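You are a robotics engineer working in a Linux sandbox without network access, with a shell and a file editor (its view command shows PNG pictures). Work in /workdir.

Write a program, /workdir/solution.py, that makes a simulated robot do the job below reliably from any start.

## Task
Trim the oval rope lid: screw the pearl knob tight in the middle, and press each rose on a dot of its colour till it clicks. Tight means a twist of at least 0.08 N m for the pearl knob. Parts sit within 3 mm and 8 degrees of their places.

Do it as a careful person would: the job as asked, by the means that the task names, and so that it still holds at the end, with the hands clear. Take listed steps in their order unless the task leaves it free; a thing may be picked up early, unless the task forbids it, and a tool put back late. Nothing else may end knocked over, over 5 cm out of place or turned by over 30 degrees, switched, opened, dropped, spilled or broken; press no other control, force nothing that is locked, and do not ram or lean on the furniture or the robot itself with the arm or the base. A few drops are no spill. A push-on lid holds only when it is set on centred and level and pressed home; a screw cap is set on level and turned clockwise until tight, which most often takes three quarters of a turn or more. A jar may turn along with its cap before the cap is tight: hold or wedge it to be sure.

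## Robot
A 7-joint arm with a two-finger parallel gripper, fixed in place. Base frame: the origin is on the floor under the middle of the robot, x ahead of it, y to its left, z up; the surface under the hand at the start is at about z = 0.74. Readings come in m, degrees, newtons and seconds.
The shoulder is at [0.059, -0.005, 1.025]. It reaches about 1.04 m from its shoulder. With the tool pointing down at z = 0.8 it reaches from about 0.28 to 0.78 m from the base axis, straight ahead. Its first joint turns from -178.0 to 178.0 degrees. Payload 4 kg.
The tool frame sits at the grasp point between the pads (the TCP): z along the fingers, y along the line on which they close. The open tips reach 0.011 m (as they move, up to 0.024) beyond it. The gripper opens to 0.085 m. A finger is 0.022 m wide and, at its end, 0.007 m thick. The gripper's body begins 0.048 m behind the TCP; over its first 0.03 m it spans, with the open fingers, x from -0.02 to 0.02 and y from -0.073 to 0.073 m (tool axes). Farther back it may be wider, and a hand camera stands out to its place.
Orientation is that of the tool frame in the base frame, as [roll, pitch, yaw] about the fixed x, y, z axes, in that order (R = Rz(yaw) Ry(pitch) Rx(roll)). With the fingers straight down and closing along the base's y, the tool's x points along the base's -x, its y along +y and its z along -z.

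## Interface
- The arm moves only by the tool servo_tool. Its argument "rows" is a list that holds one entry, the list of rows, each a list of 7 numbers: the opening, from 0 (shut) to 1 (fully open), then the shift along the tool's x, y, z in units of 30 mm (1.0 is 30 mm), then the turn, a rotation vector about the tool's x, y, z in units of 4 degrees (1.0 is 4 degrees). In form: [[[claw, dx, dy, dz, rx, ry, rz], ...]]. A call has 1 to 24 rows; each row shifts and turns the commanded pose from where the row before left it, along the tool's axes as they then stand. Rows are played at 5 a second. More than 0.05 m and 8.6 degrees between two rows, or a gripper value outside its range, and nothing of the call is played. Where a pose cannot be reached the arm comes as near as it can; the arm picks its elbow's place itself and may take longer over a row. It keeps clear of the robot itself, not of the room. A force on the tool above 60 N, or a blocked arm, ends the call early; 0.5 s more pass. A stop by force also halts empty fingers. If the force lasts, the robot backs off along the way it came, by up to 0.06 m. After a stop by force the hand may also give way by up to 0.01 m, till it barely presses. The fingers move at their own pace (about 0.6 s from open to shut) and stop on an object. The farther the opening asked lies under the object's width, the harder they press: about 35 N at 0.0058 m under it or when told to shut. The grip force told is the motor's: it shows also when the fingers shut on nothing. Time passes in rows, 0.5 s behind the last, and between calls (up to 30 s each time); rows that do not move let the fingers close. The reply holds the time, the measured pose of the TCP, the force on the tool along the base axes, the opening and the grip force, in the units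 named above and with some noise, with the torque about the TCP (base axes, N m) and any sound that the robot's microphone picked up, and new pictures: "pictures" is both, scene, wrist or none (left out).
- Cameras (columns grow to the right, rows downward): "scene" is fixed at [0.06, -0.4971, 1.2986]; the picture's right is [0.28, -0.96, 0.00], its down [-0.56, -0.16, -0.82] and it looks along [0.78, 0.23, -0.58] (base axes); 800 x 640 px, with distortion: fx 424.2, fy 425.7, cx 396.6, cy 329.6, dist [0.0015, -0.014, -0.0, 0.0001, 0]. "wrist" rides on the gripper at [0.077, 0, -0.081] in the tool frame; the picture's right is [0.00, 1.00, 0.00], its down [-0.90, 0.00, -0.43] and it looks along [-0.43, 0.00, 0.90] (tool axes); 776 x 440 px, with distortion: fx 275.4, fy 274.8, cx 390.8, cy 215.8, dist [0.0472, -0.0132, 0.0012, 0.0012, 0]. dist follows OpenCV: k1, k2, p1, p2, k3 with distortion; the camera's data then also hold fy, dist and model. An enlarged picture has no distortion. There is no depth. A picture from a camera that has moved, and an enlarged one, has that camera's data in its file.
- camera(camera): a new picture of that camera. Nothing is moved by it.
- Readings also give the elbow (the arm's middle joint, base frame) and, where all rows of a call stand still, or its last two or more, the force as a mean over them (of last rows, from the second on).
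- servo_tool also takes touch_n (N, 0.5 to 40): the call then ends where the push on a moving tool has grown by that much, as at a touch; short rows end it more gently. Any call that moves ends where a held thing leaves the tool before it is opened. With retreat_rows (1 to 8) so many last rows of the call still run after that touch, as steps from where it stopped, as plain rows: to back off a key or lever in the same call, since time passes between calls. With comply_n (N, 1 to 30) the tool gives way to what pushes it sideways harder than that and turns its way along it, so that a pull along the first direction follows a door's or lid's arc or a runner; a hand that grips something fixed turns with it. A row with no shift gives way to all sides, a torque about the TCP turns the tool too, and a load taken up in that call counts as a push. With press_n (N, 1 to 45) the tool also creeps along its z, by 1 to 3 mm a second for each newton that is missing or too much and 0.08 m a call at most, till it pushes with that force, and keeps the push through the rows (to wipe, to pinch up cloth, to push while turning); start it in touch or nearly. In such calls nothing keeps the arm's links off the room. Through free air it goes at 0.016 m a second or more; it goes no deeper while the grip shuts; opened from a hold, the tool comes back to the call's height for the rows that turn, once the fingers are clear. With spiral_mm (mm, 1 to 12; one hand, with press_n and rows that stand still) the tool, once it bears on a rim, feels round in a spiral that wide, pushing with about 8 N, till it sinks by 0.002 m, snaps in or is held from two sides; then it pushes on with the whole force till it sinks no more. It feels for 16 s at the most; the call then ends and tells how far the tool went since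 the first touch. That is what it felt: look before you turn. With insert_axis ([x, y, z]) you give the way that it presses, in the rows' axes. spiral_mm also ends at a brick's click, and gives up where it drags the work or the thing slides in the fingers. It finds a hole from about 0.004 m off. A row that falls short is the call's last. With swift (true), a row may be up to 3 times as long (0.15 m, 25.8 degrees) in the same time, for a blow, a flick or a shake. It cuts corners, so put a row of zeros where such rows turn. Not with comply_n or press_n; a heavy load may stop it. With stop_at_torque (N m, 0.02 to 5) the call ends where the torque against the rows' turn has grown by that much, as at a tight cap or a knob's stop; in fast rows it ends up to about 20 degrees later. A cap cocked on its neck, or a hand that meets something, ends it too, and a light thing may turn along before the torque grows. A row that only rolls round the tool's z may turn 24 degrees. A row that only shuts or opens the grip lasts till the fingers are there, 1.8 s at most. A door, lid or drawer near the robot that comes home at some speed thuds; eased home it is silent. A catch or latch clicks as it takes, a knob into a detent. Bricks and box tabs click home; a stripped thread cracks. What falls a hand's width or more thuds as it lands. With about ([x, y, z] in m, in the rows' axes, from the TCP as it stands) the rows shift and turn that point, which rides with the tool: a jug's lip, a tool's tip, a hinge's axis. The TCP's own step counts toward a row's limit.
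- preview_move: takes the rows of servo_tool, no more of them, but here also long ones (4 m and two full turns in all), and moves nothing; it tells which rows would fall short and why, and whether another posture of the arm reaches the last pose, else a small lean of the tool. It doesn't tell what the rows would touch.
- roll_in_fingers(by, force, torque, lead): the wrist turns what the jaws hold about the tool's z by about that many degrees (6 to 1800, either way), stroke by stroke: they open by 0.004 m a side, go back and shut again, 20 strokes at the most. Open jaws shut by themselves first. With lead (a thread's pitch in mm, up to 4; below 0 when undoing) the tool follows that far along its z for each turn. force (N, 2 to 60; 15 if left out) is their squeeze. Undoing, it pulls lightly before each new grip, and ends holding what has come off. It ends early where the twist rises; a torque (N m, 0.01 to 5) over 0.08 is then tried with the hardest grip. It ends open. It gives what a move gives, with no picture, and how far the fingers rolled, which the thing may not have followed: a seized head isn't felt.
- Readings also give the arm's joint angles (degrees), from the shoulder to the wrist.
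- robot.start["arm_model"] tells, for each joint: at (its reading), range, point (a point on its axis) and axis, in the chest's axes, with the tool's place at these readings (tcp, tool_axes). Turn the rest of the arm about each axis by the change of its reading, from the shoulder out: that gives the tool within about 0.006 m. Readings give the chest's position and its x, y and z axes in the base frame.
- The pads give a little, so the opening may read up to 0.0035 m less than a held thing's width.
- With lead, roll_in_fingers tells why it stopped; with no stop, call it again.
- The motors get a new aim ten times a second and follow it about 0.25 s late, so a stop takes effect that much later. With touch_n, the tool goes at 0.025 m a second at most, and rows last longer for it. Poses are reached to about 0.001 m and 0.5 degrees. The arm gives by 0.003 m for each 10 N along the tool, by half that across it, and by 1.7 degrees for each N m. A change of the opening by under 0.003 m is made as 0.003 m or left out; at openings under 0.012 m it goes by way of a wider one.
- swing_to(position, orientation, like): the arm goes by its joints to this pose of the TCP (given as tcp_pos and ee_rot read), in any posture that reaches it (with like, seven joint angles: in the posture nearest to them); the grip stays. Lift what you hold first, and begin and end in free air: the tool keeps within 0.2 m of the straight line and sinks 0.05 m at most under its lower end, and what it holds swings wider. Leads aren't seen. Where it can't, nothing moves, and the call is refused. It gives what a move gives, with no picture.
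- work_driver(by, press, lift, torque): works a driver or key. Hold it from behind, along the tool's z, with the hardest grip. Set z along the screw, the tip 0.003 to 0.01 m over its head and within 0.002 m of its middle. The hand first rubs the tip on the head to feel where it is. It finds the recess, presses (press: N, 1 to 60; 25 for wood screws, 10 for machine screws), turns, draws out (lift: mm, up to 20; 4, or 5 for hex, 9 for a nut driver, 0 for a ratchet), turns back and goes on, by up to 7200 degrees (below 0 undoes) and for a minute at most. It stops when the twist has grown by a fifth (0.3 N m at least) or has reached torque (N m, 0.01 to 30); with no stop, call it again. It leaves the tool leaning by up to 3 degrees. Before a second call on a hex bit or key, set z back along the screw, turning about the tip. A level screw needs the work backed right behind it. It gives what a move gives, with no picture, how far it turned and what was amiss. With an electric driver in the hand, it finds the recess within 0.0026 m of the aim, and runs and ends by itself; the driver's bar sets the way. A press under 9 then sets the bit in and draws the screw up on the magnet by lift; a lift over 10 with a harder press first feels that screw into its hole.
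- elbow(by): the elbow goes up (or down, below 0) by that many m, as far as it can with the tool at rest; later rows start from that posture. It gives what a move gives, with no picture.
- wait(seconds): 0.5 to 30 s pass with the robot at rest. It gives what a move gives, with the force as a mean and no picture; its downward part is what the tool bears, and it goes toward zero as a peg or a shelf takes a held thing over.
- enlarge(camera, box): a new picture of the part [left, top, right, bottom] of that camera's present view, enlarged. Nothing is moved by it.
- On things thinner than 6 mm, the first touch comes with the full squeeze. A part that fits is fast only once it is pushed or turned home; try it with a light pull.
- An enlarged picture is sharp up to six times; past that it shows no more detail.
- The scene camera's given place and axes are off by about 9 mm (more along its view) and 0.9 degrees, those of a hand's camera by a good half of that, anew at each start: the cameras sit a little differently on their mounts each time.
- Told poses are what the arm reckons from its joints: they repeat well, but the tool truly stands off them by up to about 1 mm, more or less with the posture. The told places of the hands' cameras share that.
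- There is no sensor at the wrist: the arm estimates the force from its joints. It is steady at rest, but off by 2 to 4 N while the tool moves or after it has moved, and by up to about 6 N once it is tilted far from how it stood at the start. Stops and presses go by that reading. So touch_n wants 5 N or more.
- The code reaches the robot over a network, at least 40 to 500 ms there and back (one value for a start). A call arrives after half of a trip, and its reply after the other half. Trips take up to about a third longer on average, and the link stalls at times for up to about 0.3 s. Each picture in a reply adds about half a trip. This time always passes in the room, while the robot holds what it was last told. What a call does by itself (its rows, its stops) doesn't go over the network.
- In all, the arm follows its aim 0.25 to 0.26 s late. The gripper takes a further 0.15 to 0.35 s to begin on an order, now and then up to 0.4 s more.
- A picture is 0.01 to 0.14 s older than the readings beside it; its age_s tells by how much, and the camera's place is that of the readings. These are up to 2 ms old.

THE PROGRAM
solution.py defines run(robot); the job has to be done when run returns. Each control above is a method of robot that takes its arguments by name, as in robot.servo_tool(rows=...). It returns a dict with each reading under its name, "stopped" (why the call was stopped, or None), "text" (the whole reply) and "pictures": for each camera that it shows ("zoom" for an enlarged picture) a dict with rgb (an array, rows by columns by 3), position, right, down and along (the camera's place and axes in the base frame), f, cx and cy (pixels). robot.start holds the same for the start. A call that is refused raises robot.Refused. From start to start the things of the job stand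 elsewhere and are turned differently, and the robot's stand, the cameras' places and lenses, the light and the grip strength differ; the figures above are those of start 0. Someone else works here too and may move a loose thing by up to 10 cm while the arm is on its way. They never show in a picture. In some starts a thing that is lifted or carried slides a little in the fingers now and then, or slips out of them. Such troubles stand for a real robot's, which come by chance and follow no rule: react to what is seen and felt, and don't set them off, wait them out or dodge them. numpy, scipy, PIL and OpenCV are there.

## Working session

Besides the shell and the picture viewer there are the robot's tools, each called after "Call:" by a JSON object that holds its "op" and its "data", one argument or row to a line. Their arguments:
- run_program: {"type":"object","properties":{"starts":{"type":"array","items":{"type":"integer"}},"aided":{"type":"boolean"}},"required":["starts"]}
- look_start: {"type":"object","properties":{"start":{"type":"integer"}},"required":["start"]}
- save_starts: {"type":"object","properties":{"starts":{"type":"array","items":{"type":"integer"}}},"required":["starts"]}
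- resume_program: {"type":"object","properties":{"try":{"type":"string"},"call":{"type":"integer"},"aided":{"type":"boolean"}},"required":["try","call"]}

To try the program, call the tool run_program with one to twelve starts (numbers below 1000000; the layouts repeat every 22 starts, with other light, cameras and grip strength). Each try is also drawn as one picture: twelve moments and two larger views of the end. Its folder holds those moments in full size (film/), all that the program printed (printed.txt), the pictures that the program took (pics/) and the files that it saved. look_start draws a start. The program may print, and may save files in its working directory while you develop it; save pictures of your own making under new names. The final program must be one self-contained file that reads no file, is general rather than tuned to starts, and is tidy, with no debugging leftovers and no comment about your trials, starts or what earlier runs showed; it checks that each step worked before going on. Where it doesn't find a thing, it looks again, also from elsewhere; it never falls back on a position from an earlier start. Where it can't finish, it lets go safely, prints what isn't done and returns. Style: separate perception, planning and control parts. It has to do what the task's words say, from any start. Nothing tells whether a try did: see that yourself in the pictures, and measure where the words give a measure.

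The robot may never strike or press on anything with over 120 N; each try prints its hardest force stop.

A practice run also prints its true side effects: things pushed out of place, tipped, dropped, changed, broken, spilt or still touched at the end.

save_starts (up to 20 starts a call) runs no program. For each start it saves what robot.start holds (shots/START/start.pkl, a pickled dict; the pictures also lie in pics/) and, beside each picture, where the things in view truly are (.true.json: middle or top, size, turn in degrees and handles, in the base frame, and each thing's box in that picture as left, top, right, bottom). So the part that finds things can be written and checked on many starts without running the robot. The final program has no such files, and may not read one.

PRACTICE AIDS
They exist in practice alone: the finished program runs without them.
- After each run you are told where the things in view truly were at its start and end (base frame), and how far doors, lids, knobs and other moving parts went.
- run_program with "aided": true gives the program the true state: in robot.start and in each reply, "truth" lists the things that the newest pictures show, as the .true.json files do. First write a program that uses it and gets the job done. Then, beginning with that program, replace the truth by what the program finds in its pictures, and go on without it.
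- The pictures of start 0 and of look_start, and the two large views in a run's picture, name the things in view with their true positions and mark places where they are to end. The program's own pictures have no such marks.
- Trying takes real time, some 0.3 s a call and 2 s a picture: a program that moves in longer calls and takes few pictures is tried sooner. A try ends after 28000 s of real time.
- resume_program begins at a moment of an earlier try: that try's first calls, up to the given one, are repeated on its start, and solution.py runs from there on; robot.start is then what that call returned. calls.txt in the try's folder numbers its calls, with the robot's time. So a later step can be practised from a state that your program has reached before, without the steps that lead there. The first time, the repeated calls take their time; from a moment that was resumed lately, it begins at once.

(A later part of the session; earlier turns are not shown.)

```bash
cd /workdir && cat src/c_plan.py
```

```text
# ======================================================================================
# Planning
# ======================================================================================

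FINGER_PLAY = 0.016  # the open fingers stand this much wider than the part
HOVER = 0.04
LEAN_RANGE = (-34.0, 64.0)  # beyond it the camera or the palm meets the board
# Ways to reach round a part: height of the finger tips over its ground, finger play, penalty.
DEEP_STYLES = [(0.003, FINGER_PLAY, 0.0), (0.003, 0.007, 1.0)]
FITTING_STYLES = [(0.006, FINGER_PLAY, 0.0), (0.006, 0.007, 1.0)]  # the part may slide up as it is pressed
SHALLOW_STYLES = [(0.009, 0.008, 1.5), (0.0135, 0.008, 2.0), (0.018, 0.008, 3.0)]


@dataclass(frozen=True, eq=False)
class Grasp:
    pose: Pose
    width: float  # of the part between the pads
    play: float

    @property
    def opening(self):
        return self.width + self.play


@dataclass(frozen=True, eq=False)
class Handling:
    """A grasp and, unless the part goes straight to the lid, where to set it down."""
    grasp: Grasp
    set_down: Pose = None


class Reach:
    """The arm as upper arm, forearm and hand, with the elbow up."""
    LEAST_BEND = 20.0

    def __init__(self, start):
        model = start["arm_model"]
        points = np.array(model["point"])
        self.shoulder = points[1] + start["chest position"]
        self.upper = np.linalg.norm(points[3] - points[1])
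        self.fore = np.linalg.norm(points[5] - points[3])
        self.hand = np.linalg.norm(np.array(model["tcp"]) - points[5])
        self.span = np.sqrt(self.upper ** 2 + self.fore ** 2
                            + 2 * self.upper * self.fore * np.cos(np.radians(self.LEAST_BEND)))

    def wrist(self, pose):
        return pose.pos - self.hand * pose.axes[:, 2] - self.shoulder

    def azimuth(self, place):
        return bearing(place[:2] - self.shoulder[:2])

    def joints(self, pose):
        """The seven joint angles, or None if the pose is too far."""
        wrist = self.wrist(pose)
        far = np.linalg.norm(wrist)
        if far > self.span + 1e-6:
            return None
        bend = np.arccos((far ** 2 - self.upper ** 2 - self.fore ** 2) / (2 * self.upper * self.fore))
        rise = np.arcsin(wrist[2] / far) + np.arctan2(self.fore * np.sin(bend), self.upper + self.fore * np.cos(bend))
        shoulder, elbow = 90.0 - np.degrees(rise), np.degrees(bend)
        hand = (turn_z(bearing(wrist)) @ turn_y(shoulder + elbow)).T @ pose.axes @ turn_z(180.0)
        return np.array([bearing(wrist), shoulder, 0.0, elbow, -bearing(hand[:, 2]),
                         np.degrees(np.arccos(np.clip(hand[2, 2], -1, 1))), bearing(-hand[2])])

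    def strain(self, pose):
        """Zero for an easy pose, growing toward joint limits and singular postures; infinite if out of reach."""
        joints = self.joints(pose)
        if joints is None:
            return np.inf
        _, _, _, elbow, twist, flex, roll = np.abs(joints)
        if twist > 110 or roll > 150 or not 14 < flex < 111:
            return np.inf
        return (max(0.0, 35 - elbow) + max(0.0, 30 - flex) + max(0.0, flex - 100) + max(0.0, roll - 110) / 2) / 15

    def pulled_in(self, pose):
        """The pose, moved toward the robot as far as needed to reach it."""
        wrist = self.wrist(pose)
        out = np.hypot(wrist[0], wrist[1])
        excess = max(0.0, out - np.sqrt(self.span ** 2 - wrist[2] ** 2))
        return pose.shifted(-excess / out * np.array([wrist[0], wrist[1], 0.0]))


def between(reach, start, goal):
    """Closely spaced poses on the straight way from start to goal, kept within reach."""
    count = int(np.ceil(max(np.linalg.norm(goal.pos - start.pos) / 0.025,
                            np.hypot(goal.yaw - start.yaw, goal.lean - start.lean) / 7.0, 1)))
    return [reach.pulled_in(Pose(start.pos + t * (goal.pos - start.pos), start.yaw + t * (goal.yaw - start.yaw),
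                                 start.lean + t * (goal.lean - start.lean)))
            for t in np.linspace(0, 1, count + 1)[1:]]


def glide(reach, start, goal):
    """The straight way if the wrist can follow it, else one with the fingers down in between."""
    straight = between(reach, start, goal)
    if abs(goal.yaw - start.yaw) < 15 or all(reach.strain(pose) < np.inf for pose in straight):
        return straight
    stops = [start, replace(start, lean=0.0), replace(goal, lean=0.0), goal]
    return [pose for leg in zip(stops, stops[1:]) for pose in between(reach, *leg)]


def hand_points(opening):
    """Points on the outside of the gripper, the camera and the wrist, in the tool frame."""
    def block(xs, ys, zs):
        return np.array([(x, side * y, z) for x in xs for y in ys for z in zs for side in (-1, 1)])

    gap = opening / 2
    ring = np.radians(np.arange(0, 360, 30))
    return np.vstack([
        block(np.linspace(-1, 1, 5) * FINGER_HALF_WIDTH, (gap, gap + 0.0075), (TIP_REACH, 0.012, 0.003)),
        block((-0.0135, 0, 0.0135), (gap, gap + 0.016), (0.0, -0.013)),
        block((-0.02, 0, 0.02), (gap - 0.005, gap + 0.012, gap + 0.028), (-0.02, -0.034)),
        block((-0.02, 0.02), (0.0, 0.02, 0.04, 0.06, 0.073), (-0.048, -0.063, -0.078)),
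        block((0.058, 0.08, 0.1), (0.0, 0.022), (-0.07, -0.11)),
        block((0.06, 0.09), (0.0, 0.025, 0.048), (-0.15, -0.18)),
        [(0.046 * np.cos(a), 0.046 * np.sin(a), z) for a in ring for z in (-0.085, -0.11, -0.135, -0.16, -0.22, -0.3)]])


def grasp_at(part, yaw, lean, tip_gap=0.003, play=FINGER_PLAY):
    """The part as deep between the pads as tip_gap allows; None if that leaves too little to hold."""
    aim = part.middle if part.stance == "inverted" else part.head
    pose = Pose(aim, yaw, lean)
    cos, sin = np.cos(np.radians(lean)), abs(np.sin(np.radians(lean)))
    lacking = TIP_REACH * cos + FINGER_HALF_WIDTH * sin + tip_gap - (aim[2] - part.bottom)
    back = float(np.clip(lacking / cos, 0.002, 0.013))
    pose = pose.shifted(-back * pose.axes[:, 2]).raised(max(0.0, lacking - back * cos))
    aside, _, depth = (aim - pose.pos) @ pose.axes
    if abs(aside) > FINGER_HALF_WIDTH - 0.003 or depth > TIP_REACH - 0.003:
        return None
    across = (np.vstack(part.bodies) - pose.pos) @ pose.axes[:, 1]
    return Grasp(pose.shifted((across.max() + across.min()) / 2 * pose.axes[:, 1]), np.ptp(across), play)


class Planner:
    """Chooses parts, grasps, places to set parts down, and ways between poses."""

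    def __init__(self, reach, scene):
        self.reach = reach
        self.scene = scene
        self.vain_places = []  # where a close look showed no part
        self.vain_grasps = []

    # ---- clearance

    def clearance(self, points, above=-np.inf, but=None):
        """Least distance of points from the leaflet, the room's sides and all that stands higher than above."""
        scene = self.scene
        ahead, aside, height = ((points - scene.board.top) @ turn_z(scene.board.yaw)).T
        leaflet = BOARD_HALF[0] + 0.026 + 0.4 * height
        slabs = scene.supports + scene.lid.pegs + [part.bulk for part in scene.parts(but)]
        return min([(leaflet - ahead).min(), BOARD_HALF[1] + 0.25 - np.abs(aside).max()]
                   + [slab.gap(points) for slab in slabs if slab.top[2] > above + 0.003])

    def cost(self, pose, opening, ground, but=None, hover=HOVER):
        """How awkward it is to stand at a pose and to rise from there; infinite if it can't be done."""
        strain = max(self.reach.strain(pose), self.reach.strain(pose.raised(hover)))
        if strain == np.inf:
            return strain
        room = self.clearance(pose.pos + hand_points(opening) @ pose.axes.T, ground, but)
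        return strain + 4 * max(0.0, 1 - room / 0.012) ** 2 + 5 * (room < 0.0025) if room > 0.0005 else np.inf

    # ---- grasps

    def ranked_grasps(self, part, options, styles=DEEP_STYLES):
        """The feasible ones of options (yaw, lean, penalty) with their costs, best first."""
        azimuth = self.reach.azimuth(part.head)
        found = []
        for yaw, lean, penalty in options:
            turn = wrap(yaw - azimuth)
            for tip_gap, play, drawback in styles:
                grasp = grasp_at(part, azimuth + turn, lean, tip_gap, play)
                if grasp:
                    cost = self.cost(grasp.pose, grasp.opening, part.bottom, but=part)
                    found.append((cost + penalty + drawback + abs(turn) / 120 + 3 * self.times_tried(grasp.pose), grasp))
        return sorted((item for item in found if item[0] < np.inf), key=lambda item: item[0])

    def times_tried(self, pose):
        return sum(level_distance(pose.pos, other.pos) < 0.015 and abs(pose.yaw - other.yaw) < 20
                   and abs(pose.lean - other.lean) < 15 for other in self.vain_grasps)

    def fitting_grasps(self, part):
        """Grasps with which an upright part can go onto the lid; the knob has to turn about the tool's axis."""
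        leans = [(0.0, 0.0)] if part.kind == "knob" else [(12.0, 0.0), (2.0, 0.5), (22.0, 0.7)]
        return self.ranked_grasps(part, [(yaw, *lean) for yaw in range(-180, 180, 10) for lean in leans], FITTING_STYLES)

    def turning_grasps(self, part):
        """Grasps from which a quarter turn about the closing line brings a part nearer to upright."""
        low, high = LEAN_RANGE
        leans = [(high - 4, 0.0), (high, 0.3), (high - 8, 0.3), (low + 4, 0.5), (low, 0.8), (low + 8, 0.8)]
        if part.stance == "lying":
            return self.ranked_grasps(part, [(part.heading + 180 * (lean[0] > 0), *lean) for lean in leans])
        return self.ranked_grasps(part, [(yaw, *lean) for yaw in range(-180, 180, 15) for lean in leans])

    def moving_grasps(self, part):
        """Any grasps that can carry a part as it is. A tipped part is best held across, else end to end."""
        turns = np.arange(0, 360, 15)
        penalties = np.minimum(abs(wrap(2 * turns)) / 20, abs(wrap(2 * turns - 180)) / 20 + 0.7)
        if part.stance in ("upright", "inverted"):
            penalties = np.zeros(len(turns))
        return self.ranked_grasps(part, [(part.heading + turn, lean, penalty + abs(lean) / 40)
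                                         for turn, penalty in zip(turns, penalties) for lean in range(-15, 61, 15)],
                                  DEEP_STYLES + SHALLOW_STYLES)

    # ---- handling

    def choose(self, index):
        """The loose part to bring to a dot, or None."""
        scene = self.scene
        parts = [part for part in scene.loose
                 if part.kind == scene.lid.kinds[index] and scene.dot_under(part) in (None, index)]
        return min(parts, default=None, key=lambda part: (
            sum(level_distance(part.head, place) < 0.015 for place in self.vain_places),
            scene.lid.slab.distance(part.head) > 0, level_distance(part.head, scene.lid.place(index))))

    def handling(self, part, index):
        """The next thing to do with a part so that it gets onto its dot."""
        options = []
        if part.stance == "upright":
            options = [(cost, grasp, None) for cost, grasp in self.fitting_grasps(part)[:12]]
        elif part.stance != "askew":
            turn = slope(part.axis) if part.stance == "lying" else 90.0
            options = [(cost, grasp, grasp.pose.lean - np.copysign(turn, grasp.pose.lean))
                       for cost, grasp in self.turning_grasps(part)[:4]]
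        if not options or options[0][0] > 4:
            options += [(cost + 4, grasp, grasp.pose.lean) for cost, grasp in self.moving_grasps(part)[:8]]
        for _, grasp, lean in sorted(options, key=lambda option: option[0]):
            held = grasp.pose.to_tool(part)
            if lean is None:
                if self.fitting_pose(held, index, grasp.pose):
                    return Handling(grasp)
            elif set_down := self.set_down_pose(held, replace(grasp.pose, lean=lean), but=part):
                return Handling(grasp, set_down)
        self.vain_grasps += [grasp.pose for _, grasp, _ in options]
        raise Setback(f"no way to take the {part.name} where it is")

    def free_spots(self, near, but):
        """Open places on the board, with a cost that grows with the way there."""
        scene = self.scene
        grid = np.array([(x, y, 0.0) for x in np.arange(-0.11, 0.081, 0.02) for y in np.arange(-0.38, 0.381, 0.02)])
        spots = scene.board.top + grid @ turn_z(scene.board.yaw).T
        slabs = [scene.lid.slab, *scene.jig] + [part.bulk for part in scene.parts(but)]
        room = np.min([slab.distance(spots) for slab in slabs], axis=0)
        cost = (np.linalg.norm(spots[:, :2] - near[:2], axis=1) / 0.15 + np.maximum(0, 0.075 - room) / 0.02
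                + np.maximum(0, scene.board.distance(spots) + 0.08) / 0.04)
        return [(cost[i], spots[i]) for i in np.argsort(cost) if room[i] > 0.04]

    def set_down_pose(self, held, start, but=None):
        """Where to set a held part down, the tool leaning as at start, so that the next step is easy."""
        best_cost, best = np.inf, None
        for spot_cost, spot in self.free_spots(start.pos, but):
            if spot_cost >= best_cost:
                break
            for yaw in self.reach.azimuth(spot) + np.arange(-135, 136, 15):
                total = spot_cost + abs(yaw - start.yaw) / 120
                if total >= best_cost:
                    continue
                carried = Pose(np.zeros(3), yaw, start.lean).to_base(held)
                pose = Pose(spot - [*carried.head[:2], carried.bottom], yaw, start.lean)
                total += self.cost(pose, held.shape.height + FINGER_PLAY, spot[2], but)
                if total < best_cost:
                    total += self.onward_cost(self.scene.landing(carried, spot), but)
                if total < best_cost:
                    best_cost, best = total, pose
        return best

    def onward_cost(self, landed, but):
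        """Cost of the following grasp, allowing for a landing that is a little off."""
        azimuth = self.reach.azimuth(landed.head)
        farther = replace(landed, head=landed.head + turn_z(azimuth) @ [0.015, 0.0, 0.0])
        if landed.stance == "lying":
            yaw = azimuth + wrap(landed.heading + 180 - azimuth)
            grasps = [grasp_at(farther, yaw + skew, LEAN_RANGE[1] - 4) for skew in (-12, 12)]
        else:
            grasps = [grasp_at(farther, azimuth, 0.0)]
        return max(self.cost(grasp.pose, grasp.opening, landed.bottom, but) for grasp in grasps)

    def fitting_pose(self, held, index, start):
        """The pose, leaning as at start, in which a held part is home on its dot; None if there is none."""
        place = self.scene.lid.place(index)
        azimuth = self.reach.azimuth(place)
        best_cost, best = np.inf, None
        for yaw in azimuth + np.arange(-60, 61, 10):
            pose = Pose(place - Pose(np.zeros(3), yaw, start.lean).to_base(held).sole, yaw, start.lean)
            cost = (self.cost(pose, 2 * held.shape.radius + FINGER_PLAY, place[2], hover=0.025)
                    + abs(yaw - azimuth) / 60 + abs(yaw - start.yaw) / 300)
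            if cost < best_cost:
                best_cost, best = cost, pose
        return best

    def pushing_pose(self, index):
        """The pose in which the low edge of the shut finger tips lies on top of a part that is home."""
        seated = self.scene.seated(index)
        pose = Pose(seated.sole + seated.shape.height * UP, self.reach.azimuth(seated.head), 12.0)
        return pose.shifted(-pose.axes @ [-0.009, 0.0, TIP_REACH])

    # ---- ways

    def route(self, start, goal, opening, held=None):
        """Up as far as the things in between need, across, and down to goal."""
        body = np.vstack([hand_points(opening)] + (held.bodies if held else []))
        margin = 0.008 if held else 0.02
        for lift in np.arange(0.0, 0.121, 0.005):
            level = min(start.pos[2], goal.pos[2]) + lift
            first, last = (pose.raised(max(0.0, level - pose.pos[2])) for pose in (start, goal))
            across = glide(self.reach, first, last)
            if all(self.clearance(pose.pos + body @ pose.axes.T) >= margin for pose in [first] + across):
                break
        way = (glide(self.reach, start, first) if level > start.pos[2] else []) + across
        return way + (glide(self.reach, last, goal) if level > goal.pos[2] else [])
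```

```bash
cd /workdir && cat src/d_control.py src/w_inject.py src/y_log.py
```

```text
# ======================================================================================
# Control
# ======================================================================================

SHUT_ON_PART = 0.018  # far enough under any part's width for the full squeeze
ROW_SHIFT, ROW_TURN, ROWS_PER_CALL = 0.03, 4.0, 24


class Arm:
    """Moves the tool through poses and keeps track of what was commanded, held and heard."""

    def __init__(self, robot):
        self.robot = robot
        self.reach = Reach(robot.start)
        self.reply = robot.start
        self.opening = FULL_OPENING
        self.held = None  # the part between the fingers, in the tool frame
        self.clicked = False
        self.resync()

    # ---- readings

    @property
    def pos(self):
        return np.array(self.reply["tcp_pos"], float)

    @property
    def axes(self):
        return Rotation.from_euler("xyz", self.reply["ee_rot"], degrees=True).as_matrix()

    @property
    def pose(self):
        """The measured pose; the last joint tells which way round the yaw is to be counted."""
        axes = self.axes
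        rough = self.reach.azimuth(self.pos) + self.reply["joint angles"][6]
        yaw = rough + wrap(bearing(axes[:, 1]) + 90 - rough)
        return Pose(self.pos, yaw, float(np.degrees(np.arctan2(axes[2, 0], -axes[2, 2]))))

    @property
    def gap(self):
        return self.reply["opening"]

    def resync(self):
        self.aim = (self.pos, self.axes)

    def call(self, tool, **arguments):
        try:
            self.reply = getattr(self.robot, tool)(**arguments)
        except self.robot.Refused as refusal:
            raise Setback(f"{tool} was refused: {refusal}") from None
        sounds = " ".join(line for line in self.reply["text"].splitlines() if line.startswith("heard"))
        self.clicked |= "snap" in sounds or "click" in sounds
        return self.reply

    def photo(self, box=None):
        if box is None:
            picture = self.robot.camera(camera="wrist")["pictures"]["wrist"]
        else:
            picture = self.robot.enlarge(camera="wrist", box=[int(v) for v in np.ravel(box)])["pictures"]["zoom"]
        return Shot(picture, self.pose, self.gap)

    # ---- motion

    def row(self, shift=(0.0, 0.0, 0.0), turn=(0.0, 0.0, 0.0)):
        return [self.opening / FULL_OPENING, *(float(v) / ROW_SHIFT for v in shift), *(float(v) / ROW_TURN for v in turn)]

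    def rows_to(self, pose, step):
        pos, axes = self.aim
        turn = Rotation.from_matrix(axes.T @ pose.axes).as_rotvec(degrees=True)
        count = int(np.ceil(max(np.linalg.norm(pose.pos - pos) / step, np.linalg.norm(turn) / 8.0, 1)))
        rows = []
        for _ in range(count):
            rows.append(self.row((pose.pos - pos) @ axes / count, turn / count))
            axes = axes @ Rotation.from_rotvec(turn / count, degrees=True).as_matrix()
        self.aim = (pose.pos, pose.axes)
        return rows

    def play(self, rows, **options):
        """Plays rows; tells whether they all ran."""
        for first in range(0, len(rows), ROWS_PER_CALL):
            reply = self.call("servo_tool", rows=[rows[first:first + ROWS_PER_CALL]], **options)
            cut_short = reply["stopped"] or "out of reach" in reply["text"]
            if cut_short:
                self.resync()
            self.check_hold()
            if cut_short:
                return False
        return True

    def follow(self, poses, step=0.04):
        """Through free air to the last of poses."""
        for _ in range(3):
            if not self.play([row for pose in poses for row in self.rows_to(pose, step)] + [self.row()]):
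                raise Setback(f"the arm stopped on its way: {self.reply['stopped'] or 'out of reach'}")
            poses = poses[-1:]
            skew = Rotation.from_matrix(self.axes.T @ poses[0].axes).magnitude()
            if np.linalg.norm(self.pos - poses[0].pos) < 0.0025 and np.degrees(skew) < 1.0:
                return
            self.resync()

    def glide_to(self, pose):
        self.follow(glide(self.reach, self.pose, pose))

    def rise(self, height):
        """Straight up, as far as the arm reaches."""
        self.play([row for pose in between(self.reach, self.pose, self.pose.raised(height))
                   for row in self.rows_to(pose, 0.02)] + [self.row()])

    def feel_to(self, pose, force, step=0.004):
        """Slowly toward pose; tells whether something was touched on the way."""
        return not self.play(self.rows_to(pose, step), touch_n=force)

    def unfold_to(self, pose):
        """From any posture, high over the table, into the one that the planner reckons with."""
        orientation = Rotation.from_matrix(pose.axes).as_euler("xyz", degrees=True)
        try:
            self.call("swing_to", position=pose.pos.tolist(), orientation=orientation.tolist(),
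                      like=self.reach.joints(pose).tolist())
            self.resync()
        except Setback:
            self.glide_to(pose)

    # ---- forces

    def press(self, force, spiral_mm=None):
        """Pushes straight down, giving way sideways or feeling round in a spiral."""
        manner = {"spiral_mm": spiral_mm} if spiral_mm else {"comply_n": 3}
        self.play([self.row()] * 6, press_n=force, insert_axis=(-UP @ self.axes).tolist(), **manner)
        self.resync()

    def press_till_click(self):
        for force in (15, 25, 35, 45, 45):
            if not self.clicked:
                self.press(force)
        self.press(1)

    def roll(self, angle, torque, pitch):
        """Turns what stands between the fingers, stroke by stroke; tells whether that ended early."""
        self.held = None
        reply = self.call("roll_in_fingers", by=angle, force=25, torque=torque, lead=float(np.copysign(1000 * pitch, angle)))
        self.opening = min(self.gap, FULL_OPENING)
        self.resync()
        return "stopped" in reply["text"]

    def meets_torque(self, torque):
        """Turns the hand a little clockwise; tells whether what it grips resists that much."""
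        self.play([self.row(turn=(0.0, 0.0, 2.0))] * 20, stop_at_torque=torque)
        return "torque" in (self.reply["stopped"] or "")

    # ---- fingers

    def set_opening(self, opening):
        self.held = None
        opening = min(opening, FULL_OPENING)
        if abs(opening - self.opening) > 0.001 or abs(opening - self.gap) > 0.003:
            self.opening = opening
            self.play([self.row()])

    def grip(self, held):
        self.set_opening(SHUT_ON_PART)
        self.held = held
        self.check_hold()

    def release(self, play=FINGER_PLAY):
        self.set_opening(self.gap + play)

    def check_hold(self):
        if self.held and self.gap < SHUT_ON_PART + 0.004:
            name, self.held = self.held.name, None
            raise Setback(f"the {name} is not between the fingers")


_rng=None; _left=[0]
_sop=Job.set_on_peg; _seen={}
def _drop(job,index,riding):
    global _rng
    arm=job.arm; sc=job.scene
    if _rng is None: _rng=np.random.default_rng(int(abs(arm.robot.start['pictures']['wrist']['f'])*1000)+SEED)
    _seen[index]=_seen.get(index,0)+1
    if _seen[index]>1 or _rng.random()>(0.9 if index==0 else 0.6): return _sop(job,index,riding)
    mode=_rng.choice(['lid','lid','edge','edge','board','near'])
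    c=sc.lid.centre
    if mode=='lid': p=c+[_rng.uniform(-.09,.09),_rng.uniform(-.05,.05),0]
    elif mode=='edge': a=_rng.uniform(0,6.28); p=c+[0.125*np.cos(a),0.09*np.sin(a),0]
    elif mode=='near': p=sc.lid.place(index)+[*_rng.normal(0,0.006,2),0]
    else: p=np.array([_rng.uniform(0.56,0.8),c[1]+_rng.choice([-1,1])*_rng.uniform(0.1,0.3),c[2]])
    h=_rng.uniform(0.04,0.075) if mode!='near' else 0.02
    pose=Pose(p+UP*(h+0.028),arm.reach.azimuth(p)+_rng.uniform(-50,50),arm.pose.lean+_rng.choice([0,25,40]))
    if arm.reach.strain(pose)==np.inf: pose=replace(pose,lean=20.0,yaw=arm.reach.azimuth(p))
    job.travel(arm.reach.pulled_in(pose))
    name=arm.held.name; print('INJ',name,mode,p.round(3),round(h,3),round(pose.lean))
    arm.set_opening(0.05); arm.call('wait',seconds=1)
    raise Setback('injected')
Job.set_on_peg=_drop
SEED=0


import pickle as _pk, sys as _sys, builtins as _bi, traceback as _tb
_LOG=[]; _OUT=[]
def print(*a,**k): _OUT.append(' '.join(str(x) for x in a))
class _Rec:
    def __init__(s,robot): s._r=robot; s.start=robot.start; s.Refused=robot.Refused
    def __getattr__(s,name):
        f=getattr(s._r,name)
        def g(**kw):
            r=f(**kw)
            fr=_sys._getframe(1); chain=[]; job=None
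            while fr:
                if fr.f_code.co_name not in ('g','call','play','run','trim_lid','advance','_run','<module>','<listcomp>'): chain.append(fr.f_code.co_name)
                if isinstance(fr.f_locals.get('self'),Job): job=fr.f_locals['self']
                if fr.f_code.co_name=='run': break
                fr=fr.f_back
            tag='/'.join(chain[::-1])
            skip=('t:','tcp_pos','ee_rot','wrist_f','wrist_t','opening','gripper_f','joint','elbow','chest')
            ex=[l[:150] for l in r['text'].split('\n') if not l.startswith(skip)]
            e={'tag':tag,'name':name,'reply':{k:v for k,v in r.items() if k not in('pictures','text')}}
            for c,p in r.get('pictures',{}).items():
                if 'truth' in r: p['truth']=r['truth']
                e['pic']={**p,'rgb':cv2.imencode('.png',p['rgb'])[1]}
                if job is not None:
                    po=job.arm.pose; e['tool']=(po.pos,po.yaw,po.lean); e['opening']=job.arm.reply['opening']; cal=job.lookout.calibration; e['mount']=cal.mount
                    h=job.arm.held; e['held']=h and (h.kind,h.head,h.axis)
                    if job.scene:
                        sc=job.scene; e['balance']=cal.balance; e['scene']=dict(lid=(sc.lid.centre,sc.lid.yaw,sc.lid.kinds),board=(sc.board.top,sc.board.yaw),loose=[(p.kind,p.head,p.axis) for p in sc.loose],fitted=list(sc.fitted))
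            _LOG.append(e)
            if 'tcp_pos' in r and name not in ('camera','enlarge'):
                o={k:v for k,v in kw.items() if k in('touch_n','press_n','spiral_mm','by','stop_at_torque')}
                _OUT.append(f"#{len(_LOG)} t={r['t']} {tag} {o or ''} p={r['tcp_pos']} F={r['wrist_force']} T={r['wrist_torque'][2]} o={r['opening']} g={r['gripper_force']} q={[round(x) for x in r['joint angles']]} {ex or ''}")
            else: _OUT.append(f"#{len(_LOG)} {tag} {name}")
            return r
        return g
def _spy(name,fmt):
    owner,attr=(globals()[name.split('.')[0]],name.split('.')[1]) if '.' in name else (None,name)
    f=getattr(owner,attr) if owner else globals()[attr]
    def g(*a,**k):
        r=f(*a,**k); t=fmt(r,*a)
        if t!=(): _OUT.append('   >'+attr+' '+t)
        return r
    setattr(owner,attr,g) if owner else globals().__setitem__(attr,g)
_P=lambda p: p and f"{p.kind} {p.stance} {p.head.round(4).tolist()} h{p.heading:.0f} t{slope(p.axis):.0f}"
_Q=lambda p: p and f"{p.pos.round(4).tolist()} yaw{p.yaw:.0f} lean{p.lean:.0f}"
_spy('find_parts',lambda r,*a:'; '.join(map(_P,r)))
_spy('inspect_part',lambda r,v,s,p:f"{_P(r)} from {_P(p)}")
_spy('align_lid',lambda r,v,l,i,*a:l.kinds and f"{r[1]}/{len(i)} d={((r[0].centre-l.centre)*1000).round(1)} {r[0].yaw-l.yaw:.1f}")
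_spy('calibrate',lambda r,*a:f"{(r[0]*1000).round(1)} {r[1].centre.round(4)} {r[1].yaw:.1f} {r[1].kinds}")
_spy('Planner.handling',lambda r,*a:f"{_Q(r.grasp.pose)} w{r.grasp.width:.3f} play{r.grasp.play} -> {_Q(r.set_down)}")
_spy('Planner.fitting_pose',lambda r,*a:f"{_Q(r)}")
_spy('Job.touch_top',lambda r,*a:f"{r and round(r*1000,1)}")
_spy('Job.is_tight',lambda r,*a:f"{r}")
_run=run
def run(robot):
    try: _run(_Rec(robot))
    except Exception: _OUT.append(_tb.format_exc()); _bi.print('CRASH',_OUT[-1][-500:])
    _pk.dump(_LOG,open('log.pkl','wb')); open('trace.txt','w').write('\n'.join(_OUT)+'\n')
    _bi.print('\n'.join(l[:90] for l in _OUT if 'injected' not in l and l.startswith(('Trying','Looking','Letting','Done','Not done','INJ'))))
```

```bash
cd /workdir && cat src/e_job.py; cat tmp/tr.sh tmp/lg.py
```

```text
# ======================================================================================
# The job: looking
# ======================================================================================

SURVEY_POSE = Pose(np.array([0.585, 0.0, 1.0]), 0.0, 25.0)  # the hand camera looks straight down
LOOK_LEVEL = 0.11  # of the TCP over the lid


class Lookout:
    """Takes the hand camera where it is needed and keeps the scene up to date."""

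    def __init__(self, arm):
        self.arm = arm
        self.calibration = Calibration()
        self.scene = None

    def view(self, pose=None):
        if pose:
            self.arm.glide_to(pose)
        return View(self.arm.photo(), self.calibration)

    def enlarged(self, view, points):
        """A closer picture, with its own exposure, of the part of view that shows the points."""
        box = view.box_around(points)
        return View(self.arm.photo(box), self.calibration) if np.diff(box, axis=0).min() >= 40 else view

    def lid_view(self, view, lid):
        return self.enlarged(view, lid.centre + CUBE * [0.115, 0.08, 0.01] @ turn_z(lid.yaw).T)

    @staticmethod
    def survey_poses(lid, ahead=0.0, asides=(0.0, 0.18, -0.26)):
        return [SURVEY_POSE.shifted([ahead, lid.centre[1] + aside, 0.0]) for aside in asides]

    def learn_scene(self, ahead):
        """Finds the lid, calibrates the camera on it, and finds the board and the parts."""
        self.calibration = Calibration()
        self.arm.unfold_to(SURVEY_POSE)
        for aside in (0.0, -0.2, 0.2, -0.4, 0.4):
            if lid := find_lid(self.view(SURVEY_POSE.shifted([ahead, aside, 0.0]))):
                break
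        else:
            raise Setback("the lid was not found")
        azimuth = self.arm.reach.azimuth(lid.centre)
        poses = self.survey_poses(lid, ahead) + [Pose(lid.centre + [ahead - 0.01, 0.0, LOOK_LEVEL], azimuth + yaw, lean)
                                                 for yaw, lean in ((85, 0), (0, 12), (-85, 0))]
        wide, close = [], []
        for pose in poses:
            wide.append(self.view(pose))
            close.append(self.lid_view(wide[-1], lid).shot)
        mount, lid = calibrate(close, lid)
        balance = white_balance([View(shot, Calibration(mount)) for shot in close], lid)
        self.calibration = Calibration(mount, balance)
        views = [View(view.shot, self.calibration) for view in wide[:3]]
        self.scene = Scene(lid, find_board(views, lid))
        self.scene.loose = find_parts(views, self.scene, self.scene.board, margin=0.01)

    def realign_lid(self, close, wide):
        """The lid has play in its jig; if its dots are not near where they were, it is sought anew."""
        scene = self.scene
        lid, count = align_lid(close, scene.lid, scene.free_dots, scene.parts())
        if 2 * count < len(scene.free_dots) and (rough := find_lid(wide)):
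            guess = replace(lid, centre=np.append(rough.centre[:2], lid.centre[2]), yaw=rough.yaw)
            lid = max((lid, count), align_lid(wide, guess, scene.free_dots), key=lambda item: item[1])[0]
        scene.set_up(lid, scene.board)

    def search(self, widely):
        """Looks for all loose parts again; widely, also from more places and round the board."""
        scene = self.scene
        self.arm.set_opening(FULL_OPENING)
        poses = self.survey_poses(scene.lid)
        self.arm.unfold_to(poses[0])
        wide, close = [], []
        for pose in poses:
            wide.append(self.view(pose))
            close.append(self.lid_view(wide[-1], scene.lid))
        if widely:
            wide += [self.view(pose) for pose in self.survey_poses(scene.lid, -0.12, (-0.35, -0.05, 0.25))]
        scene.loose = []
        self.realign_lid(close[0], wide[0])
        on_lid = find_parts(close, scene, scene.lid.slab, margin=0.01)
        scene.loose = find_parts(wide, scene, scene.board, margin=0.16 if widely else 0.01, known=on_lid)

    def inspect(self, part):
        """A close look from where the hand is; the part as it is seen, or None."""
        seen = inspect_part(self.enlarged(self.view(), part.middle + 0.04 * CUBE), self.scene, part)
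        self.scene.swap(part, seen)
        return seen

    def review_lid(self):
        """Looks at the lid from above; returns the dots on which no rose shows although one was fitted."""
        scene = self.scene
        self.arm.rise(max(0.0, scene.lid.centre[2] + LOOK_LEVEL - self.arm.pos[2]))
        self.arm.set_opening(FULL_OPENING)
        wide = self.view(Pose(scene.lid.centre + [-0.04, 0.0, LOOK_LEVEL], 0.0, 20.0))
        close = self.lid_view(wide, scene.lid)
        self.realign_lid(close, wide)
        return [index for index in sorted(scene.fitted)
                if scene.lid.kinds[index] != "knob" and not shows_seated(close, scene, index)]


# ======================================================================================
# The job: handling and fitting
# ======================================================================================

CLICK_TRAVEL = 0.002  # of a rose, from resting on its peg to home
THREAD_PITCH = 0.001
THREAD_TRAVEL = 0.006  # from the first thread to the seat
TIGHT_TORQUE = 0.2  # N m: well over what the knob needs, and over the error of the arm's reading
SEAT_TOLERANCE = 0.003
ATTEMPTS = 12


class Job:
    def __init__(self, robot):
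        self.arm = Arm(robot)
        self.lookout = Lookout(self.arm)
        self.scene = None
        self.planner = None
        self.unsure = False  # after a setback, till the scene has been looked at again

    # ---- handling

    def travel(self, goal):
        self.arm.follow(self.planner.route(self.arm.pose, goal, self.arm.gap, self.arm.held))

    def find(self, index):
        """A part for a dot. The knob is hard to see on its own dot, so it is felt for there."""
        seated = self.scene.seated(index)
        if not self.planner.choose(index):
            self.recover()
        if not self.planner.choose(index) and seated.kind == "knob":
            if self.touch_top(index) is not None:
                self.scene.swap(None, seated)
            self.get_clear()
        if not self.planner.choose(index):
            self.lookout.search(widely=True)
        if part := self.planner.choose(index):
            return part
        raise Setback(f"no loose {seated.name} was found")

    def line_up(self, part, index):
        """Hovers over a part until a close look bears out the plan."""
        handling = self.planner.handling(part, index)
        for _ in range(4):
            self.arm.set_opening(handling.grasp.opening)
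            self.travel(handling.grasp.pose.raised(HOVER))
            seen = self.lookout.inspect(part)
            if seen is None:
                self.planner.vain_places.append(part.head)
                raise Setback(f"the {part.name} is not where it was")
            steady = level_distance(seen.head, part.head) < 0.008 and angle_between(seen.axis, part.axis) < 8
            part, handling = seen, self.planner.handling(seen, index)
            if steady:
                return part, handling
        raise Setback(f"the {part.name} does not stay in place")

    def take_hold(self, part, grasp):
        arm = self.arm
        arm.set_opening(grasp.opening)
        if (level_distance(arm.pos, grasp.pose.pos) > 0.012
                or np.hypot(arm.pose.yaw - grasp.pose.yaw, arm.pose.lean - grasp.pose.lean) > 12):
            self.travel(grasp.pose.raised(HOVER))
        arm.follow([grasp.pose.raised(0.028)])
        self.planner.vain_grasps.append(grasp.pose)
        if arm.feel_to(grasp.pose, force=9.0):
            raise Setback(f"the fingers met something over the {part.name}")
        held = arm.pose.to_tool(part)
        held.head[1] = grasp.pose.to_tool(part).head[1]  # the pads bring it to the middle
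        arm.grip(held)
        if arm.gap > grasp.width + 0.004:
            arm.release(grasp.play / 2)
            raise Setback(f"the fingers shut on something wider than the {part.name}")
        self.planner.vain_grasps.pop()
        self.scene.swap(part, None)

    def lift(self):
        if self.arm.feel_to(self.arm.pose.raised(0.012), force=12.0):
            self.arm.release(0.007)
            raise Setback("the part does not come up freely")

    def put_down(self, pose):
        self.travel(pose.raised(0.012))
        self.arm.feel_to(pose.raised(-0.004), force=6.0, step=0.003)
        part = self.arm.pose.to_base(self.arm.held)
        self.arm.release()
        self.arm.rise(HOVER)
        self.scene.swap(None, self.scene.landing(part, part.head))

    def get_clear(self):
        """Puts down what is still held and takes the hand up."""
        arm = self.arm
        arm.resync()
        if arm.held:
            arm.rise(0.015)
            self.put_down(self.planner.set_down_pose(arm.held, arm.pose) or arm.pose.raised(-0.015))
        arm.rise(max(0.0, SURVEY_POSE.pos[2] - 0.07 - arm.pos[2]))

    def recover(self):
        self.get_clear()
        self.lookout.search(widely=False)
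        self.unsure = False

    # ---- fitting

    def set_on_peg(self, index, riding):
        """Lowers the held part onto its peg, on which it rides that high over its seat."""
        arm, name = self.arm, self.arm.held.name
        home = self.planner.fitting_pose(arm.held, index, arm.pose)
        if home is None:
            raise Setback(f"no way to bring the {name} onto its dot")
        self.travel(home.raised(PEG_HEIGHT + 0.008))
        arm.follow([home.raised(PEG_HEIGHT + 0.005)])
        arm.clicked = False
        arm.feel_to(home.raised(-0.008), force=6.0, step=0.002)
        if not -0.004 < arm.pos[2] - home.pos[2] < PEG_HEIGHT + 0.005:
            raise Setback(f"the {name} did not meet its peg")
        arm.press(6)
        if not arm.clicked and arm.pos[2] - home.pos[2] > riding + 0.0015:
            arm.press(8, spiral_mm=5)
        if not arm.clicked and arm.pos[2] - home.pos[2] > riding + 0.004:
            raise Setback(f"the {name} did not go down on its peg")

    def touch_top(self, index):
        """Brings the shut finger tips down on a dot's part; how high it stands over its seat, or None if it is not there."""
        home = self.planner.pushing_pose(index)
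        self.travel(home.raised(0.035))
        self.arm.set_opening(0.0)
        self.arm.follow([home.raised(PEG_HEIGHT + 0.004)])
        self.arm.feel_to(home.raised(-0.009), force=6.0, step=0.002)
        excess = self.arm.pos[2] - home.pos[2]
        return excess if excess > -0.004 else None

    def press_rose(self, index):
        """Presses a rose home, in the grip if it is held, and if it does not click so, from above."""
        arm, name = self.arm, self.scene.seated(index).name
        if arm.held:
            self.set_on_peg(index, riding=CLICK_TRAVEL)
            arm.press_till_click()
            arm.release()
            arm.rise(HOVER)
            if not arm.clicked:
                raise Setback(f"the {name} did not click")
            return
        arm.clicked = False
        if self.touch_top(index) is None:
            raise Setback(f"the {name} is not on its dot")
        arm.press_till_click()
        excess = arm.pos[2] - self.planner.pushing_pose(index).pos[2]
        arm.rise(HOVER)
        if not arm.clicked and excess > SEAT_TOLERANCE:
            raise Setback(f"the {name} does not go home")

    def screw_knob(self, index):
        """Turns the knob down its stud till it resists, then checks the twist and the height."""
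        arm = self.arm
        seated = self.scene.seated(index)
        grasp = grasp_at(seated, self.arm.reach.azimuth(seated.head), 0.0, tip_gap=0.008)
        if arm.held:
            self.set_on_peg(index, riding=THREAD_TRAVEL)
        else:
            self.take_hold(seated, grasp)
        for _ in range(6):
            stiff = arm.roll(900, TIGHT_TORQUE, THREAD_PITCH)
            if abs(arm.gap - grasp.opening) > 0.012:
                raise Setback("the pearl knob left the stud")
            if stiff and self.is_tight(grasp, seated):
                break
        else:
            raise Setback("the pearl knob does not get tight")
        arm.rise(HOVER)
        excess = self.touch_top(index)
        arm.rise(HOVER)
        if excess is None or excess > SEAT_TOLERANCE:
            raise Setback("the pearl knob is stiff, but not down on the lid")

    def is_tight(self, grasp, knob):
        arm = self.arm
        arm.set_opening(grasp.opening)
        arm.glide_to(replace(grasp.pose, pos=arm.pos))
        arm.grip(arm.pose.to_tool(knob))
        tight = arm.meets_torque(1.5 * TIGHT_TORQUE)
        arm.release()
        return tight

    def advance(self, index):
        """One step toward getting a part onto a dot."""
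        if self.unsure:
            self.recover()
        part = self.find(index)
        if self.scene.dot_under(part) is None:
            part, handling = self.line_up(part, index)
            self.take_hold(part, handling.grasp)
            self.lift()
            if handling.set_down:
                return self.put_down(handling.set_down)
        (self.screw_knob if part.kind == "knob" else self.press_rose)(index)
        self.scene.swap(part, None)
        self.scene.fitted.add(index)
        if bare := self.lookout.review_lid():
            self.scene.fitted -= set(bare)
            raise Setback(f"the {self.scene.seated(bare[0]).name} does not show on its dot")

    # ---- the whole

    def prepare(self):
        for ahead in (0.0, -0.03, 0.03):
            try:
                self.lookout.learn_scene(ahead)
                self.scene = self.lookout.scene
                self.planner = Planner(self.arm.reach, self.scene)
                return True
            except Setback as setback:
                print(f"Looking again: {setback}")
        return False

    def trim_lid(self):
        """Fits the parts in the leaflet's order, each within its number of attempts."""
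        kinds = self.scene.lid.kinds
        attempts = [0] * len(kinds)
        while due := [index for index in self.scene.free_dots if attempts[index] < ATTEMPTS]:
            index = min(due, key=lambda index: KINDS.index(kinds[index]))
            attempts[index] += 1
            try:
                self.advance(index)
            except Setback as setback:
                print(f"Trying again: {setback}")
                self.unsure = True

    def retire(self):
        try:
            self.get_clear()
        except Setback as setback:
            print(f"Letting go here: {setback}")
            self.arm.release()
            self.arm.rise(0.1)


def run(robot):
    job = Job(robot)
    if not job.prepare():
        print("Not done: the lid was not made out, so no part is fitted.")
        return
    job.trim_lid()
    job.retire()
    missing = [job.scene.seated(index).name for index in job.scene.free_dots]
    print("Not done: " + ", ".join(missing) if missing else "Done: the knob is tight and the six roses are home.")
#!/bin/bash
# run first last
sed -n "$2,$3p" /workdir/runs/$1/trace.txt | sed -E "s/'mean force: \[[^]]*\]'(, )?//; s/ \[\]//; s/; the commanded pose.*//; s/ g=[0-9.]*//" | cut -c1-${4:-210}
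import sys,pickle,cv2,numpy as np
def load(run):
    L=pickle.load(open(f'/workdir/runs/{run}/log.pkl','rb'))
    for i,e in enumerate(L): e['n']=i+1; e['run']=run
    return L
def rgb(e): return cv2.imdecode(e['pic']['rgb'],1)
def sheet(ims,out,cols,w):
    t=[]
    for im,txt in ims:
        im=cv2.resize(np.ascontiguousarray(im[...,::-1]),(w,int(im.shape[0]*w/im.shape[1])),interpolation=cv2.INTER_AREA)
        for k,l in enumerate(txt.split('\n')): cv2.putText(im,l,(4,14+15*k),0,0.45,(0,0,0),3); cv2.putText(im,l,(4,14+15*k),0,0.45,(0,255,255),1)
        t.append(im)
    rows=[]
    for i in range(0,len(t),cols):
        r=t[i:i+cols]; h=max(x.shape[0] for x in r)
        rows.append(np.hstack([np.pad(x,((0,h-x.shape[0]),(0,0),(0,0))) for x in r]+[np.zeros((h,w,3),np.uint8)]*(cols-len(r))))
    cv2.imwrite(out,np.vstack(rows))
if __name__=='__main__':
    ims=[]
    for a in sys.argv[3:]:
        run,ns=a.split(':'); L=load(run)
        sel=[e for e in L if 'pic' in e and (str(e['n']) in ns.split(',') or (not ns[0].isdigit() and ns in e['tag']+' '+e['name']))]
        ims+=[(rgb(e),f"{run} #{e['n']} yaw {e['tool'][1]:.0f} lean {e['tool'][2]:.0f}") for e in sel]
    sheet(ims,'/workdir/tmp/m.png',int(sys.argv[1]),int(sys.argv[2]))
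```

```bash
cd /workdir && grep -n -B12 -A14 "no way to take" runs/020_start4/trace.txt | cut -c1-230 | head -90; echo ======; grep -n -B8 -A12 "no way to take" runs/020_start8/trace.txt | cut -c1-230 | head -70
```

```text
218-#164 t=441.3 recover/search/view/glide_to/follow  p=[0.5849, 0.1096, 0.9998] F=[-1.0, 0.3, 0.7] T=0.06 o=0.0851 g=0.0 q=[16, 18, 0, 99, 10, 39, -22] 
219-#165 recover/search/view/photo camera
220-#166 recover/search/lid_view/enlarged/photo enlarge
221-#167 t=444.0 recover/search/view/glide_to/follow  p=[0.5847, 0.2909, 0.9985] F=[-2.2, 1.3, -0.5] T=-0.21 o=0.0851 g=0.0 q=[38, 28, 3, 84, 17, 49, -45] 
222-#168 recover/search/view/photo camera
223-#169 recover/search/lid_view/enlarged/photo enlarge
224-#170 t=448.7 recover/search/view/glide_to/follow  p=[0.5853, -0.15, 1.0016] F=[-1.8, 1.0, -0.6] T=0.06 o=0.0851 g=0.0 q=[-24, 20, -4, 97, -10, 40, 27] 
225-#171 recover/search/view/photo camera
226-#172 recover/search/lid_view/enlarged/photo enlarge
227-   >align_lid 5/5 d=[-0.2 -0.   0. ] 0.0
228-   >find_parts 
229-   >find_parts pink upright [0.6279, -0.0103, 0.7766] h0 t0; pink upright [0.7194, 0.2704, 0.7766] h0 t0; yellow upright [0.7173, -0.2237, 0.7766] h0 t0; red askew [0.7998, -0.0015, 0.762] h125 t154; yellow upright [0.6111, 0.
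230:Trying again: no way to take the red rose where it is
231-#173 t=453.4 recover/get_clear/rise  p=[0.5854, -0.1495, 1.0015] F=[-0.4, 1.6, -0.3] T=0.04 o=0.0851 g=0.0 q=[-24, 20, -4, 97, -11, 40, 27] 
232-#174 t=456.7 recover/search/unfold_to  p=[0.5849, 0.1093, 1.0002] F=[-1.0, -0.2, -0.1] T=0.05 o=0.0851 g=0.1 q=[17, 18, 2, 100, 10, 39, -22] 
233-#175 t=457.7 recover/search/view/glide_to/follow  p=[0.5855, 0.1104, 1.0001] F=[-2.1, -0.3, 0.7] T=0.12 o=0.0851 g=0.0 q=[16, 18, 1, 99, 9, 39, -21] 
234-#176 recover/search/view/photo camera
235-#177 recover/search/lid_view/enlarged/photo enlarge
236-#178 t=460.4 recover/search/view/glide_to/follow  p=[0.5855, 0.2902, 1.0001] F=[0.0, 1.5, -0.6] T=-0.12 o=0.0851 g=0.1 q=[38, 28, 4, 84, 16, 49, -44] 
237-#179 recover/search/view/photo camera
238-#180 recover/search/lid_view/enlarged/photo enlarge
239-#181 t=465.1 recover/search/view/glide_to/follow  p=[0.5847, -0.1507, 0.999] F=[-1.2, 0.3, -0.8] T=-0.06 o=0.0851 g=0.1 q=[-24, 20, -4, 97, -12, 41, 28] 
240-#182 recover/search/view/photo camera
241-#183 recover/search/lid_view/enlarged/photo enlarge
242-   >align_lid 5/5 d=[-0.2 -0.   0. ] -0.0
243-   >find_parts 
244-   >find_parts pink upright [0.7195, 0.2707, 0.7766] h0 t0; pink upright [0.628, -0.0102, 0.7766] h0 t0; yellow upright [0.7173, -0.2237, 0.7766] h0 t0; yellow upright [0.6112, 0.2724, 0.7766] h0 t0; red askew [0.7997, -0.0013
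======
212-#161 recover/search/view/photo camera
213-#162 recover/search/lid_view/enlarged/photo enlarge
214-#163 t=474.4 recover/search/view/glide_to/follow  p=[0.5868, -0.3507, 0.9987] F=[-0.7, -0.8, 0.3] T=0.24 o=0.0853 g=0.0 q=[-42, 33, 0, 75, -20, 54, 51] 
215-#164 recover/search/view/photo camera
216-#165 recover/search/lid_view/enlarged/photo enlarge
217-   >align_lid 5/5 d=[0.1 0.1 0. ] 0.1
218-   >find_parts 
219-   >find_parts pink upright [0.7149, 0.0497, 0.7766] h0 t0; pink upright [0.7712, -0.2946, 0.7766] h0 t0; yellow upright [0.8129, -0.4535, 0.7766] h0 t0; yellow upright [0.6902, 0.1698, 0.7766] h0 t0; red askew [0.8083, -0.193
220:Trying again: no way to take the red rose where it is
221-#166 t=479.8 recover/get_clear/rise  p=[0.5869, -0.3504, 0.9989] F=[-0.8, -0.8, 0.0] T=0.3 o=0.0853 g=0.1 q=[-42, 33, 0, 75, -20, 54, 51] 
222-#167 t=482.3 recover/search/unfold_to  p=[0.5848, -0.0906, 1.0004] F=[-1.3, -1.8, 0.4] T=0.21 o=0.0853 g=0.1 q=[-13, 17, 0, 100, -9, 38, 18] 
223-#168 t=483.5 recover/search/view/glide_to/follow  p=[0.585, -0.0906, 0.9997] F=[-0.7, -1.8, 0.7] T=0.24 o=0.0853 g=0.1 q=[-14, 17, -1, 100, -9, 38, 19] 
224-#169 recover/search/view/photo camera
225-#170 recover/search/lid_view/enlarged/photo enlarge
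226-#171 t=486.9 recover/search/view/glide_to/follow  p=[0.5846, 0.0894, 0.9992] F=[-0.8, -2.0, -0.4] T=0.18 o=0.0853 g=0.0 q=[15, 17, 3, 101, 7, 38, -16] 
227-#172 recover/search/view/photo camera
228-#173 recover/search/lid_view/enlarged/photo enlarge
229-#174 t=492.2 recover/search/view/glide_to/follow  p=[0.5856, -0.3499, 0.9991] F=[-1.4, -0.5, 0.5] T=0.28 o=0.0853 g=0.1 q=[-43, 33, -2, 75, -19, 54, 50] 
230-#175 recover/search/view/photo camera
231-#176 recover/search/lid_view/enlarged/photo enlarge
232-   >align_lid 5/5 d=[-0.2  0.   0. ] -0.1
```

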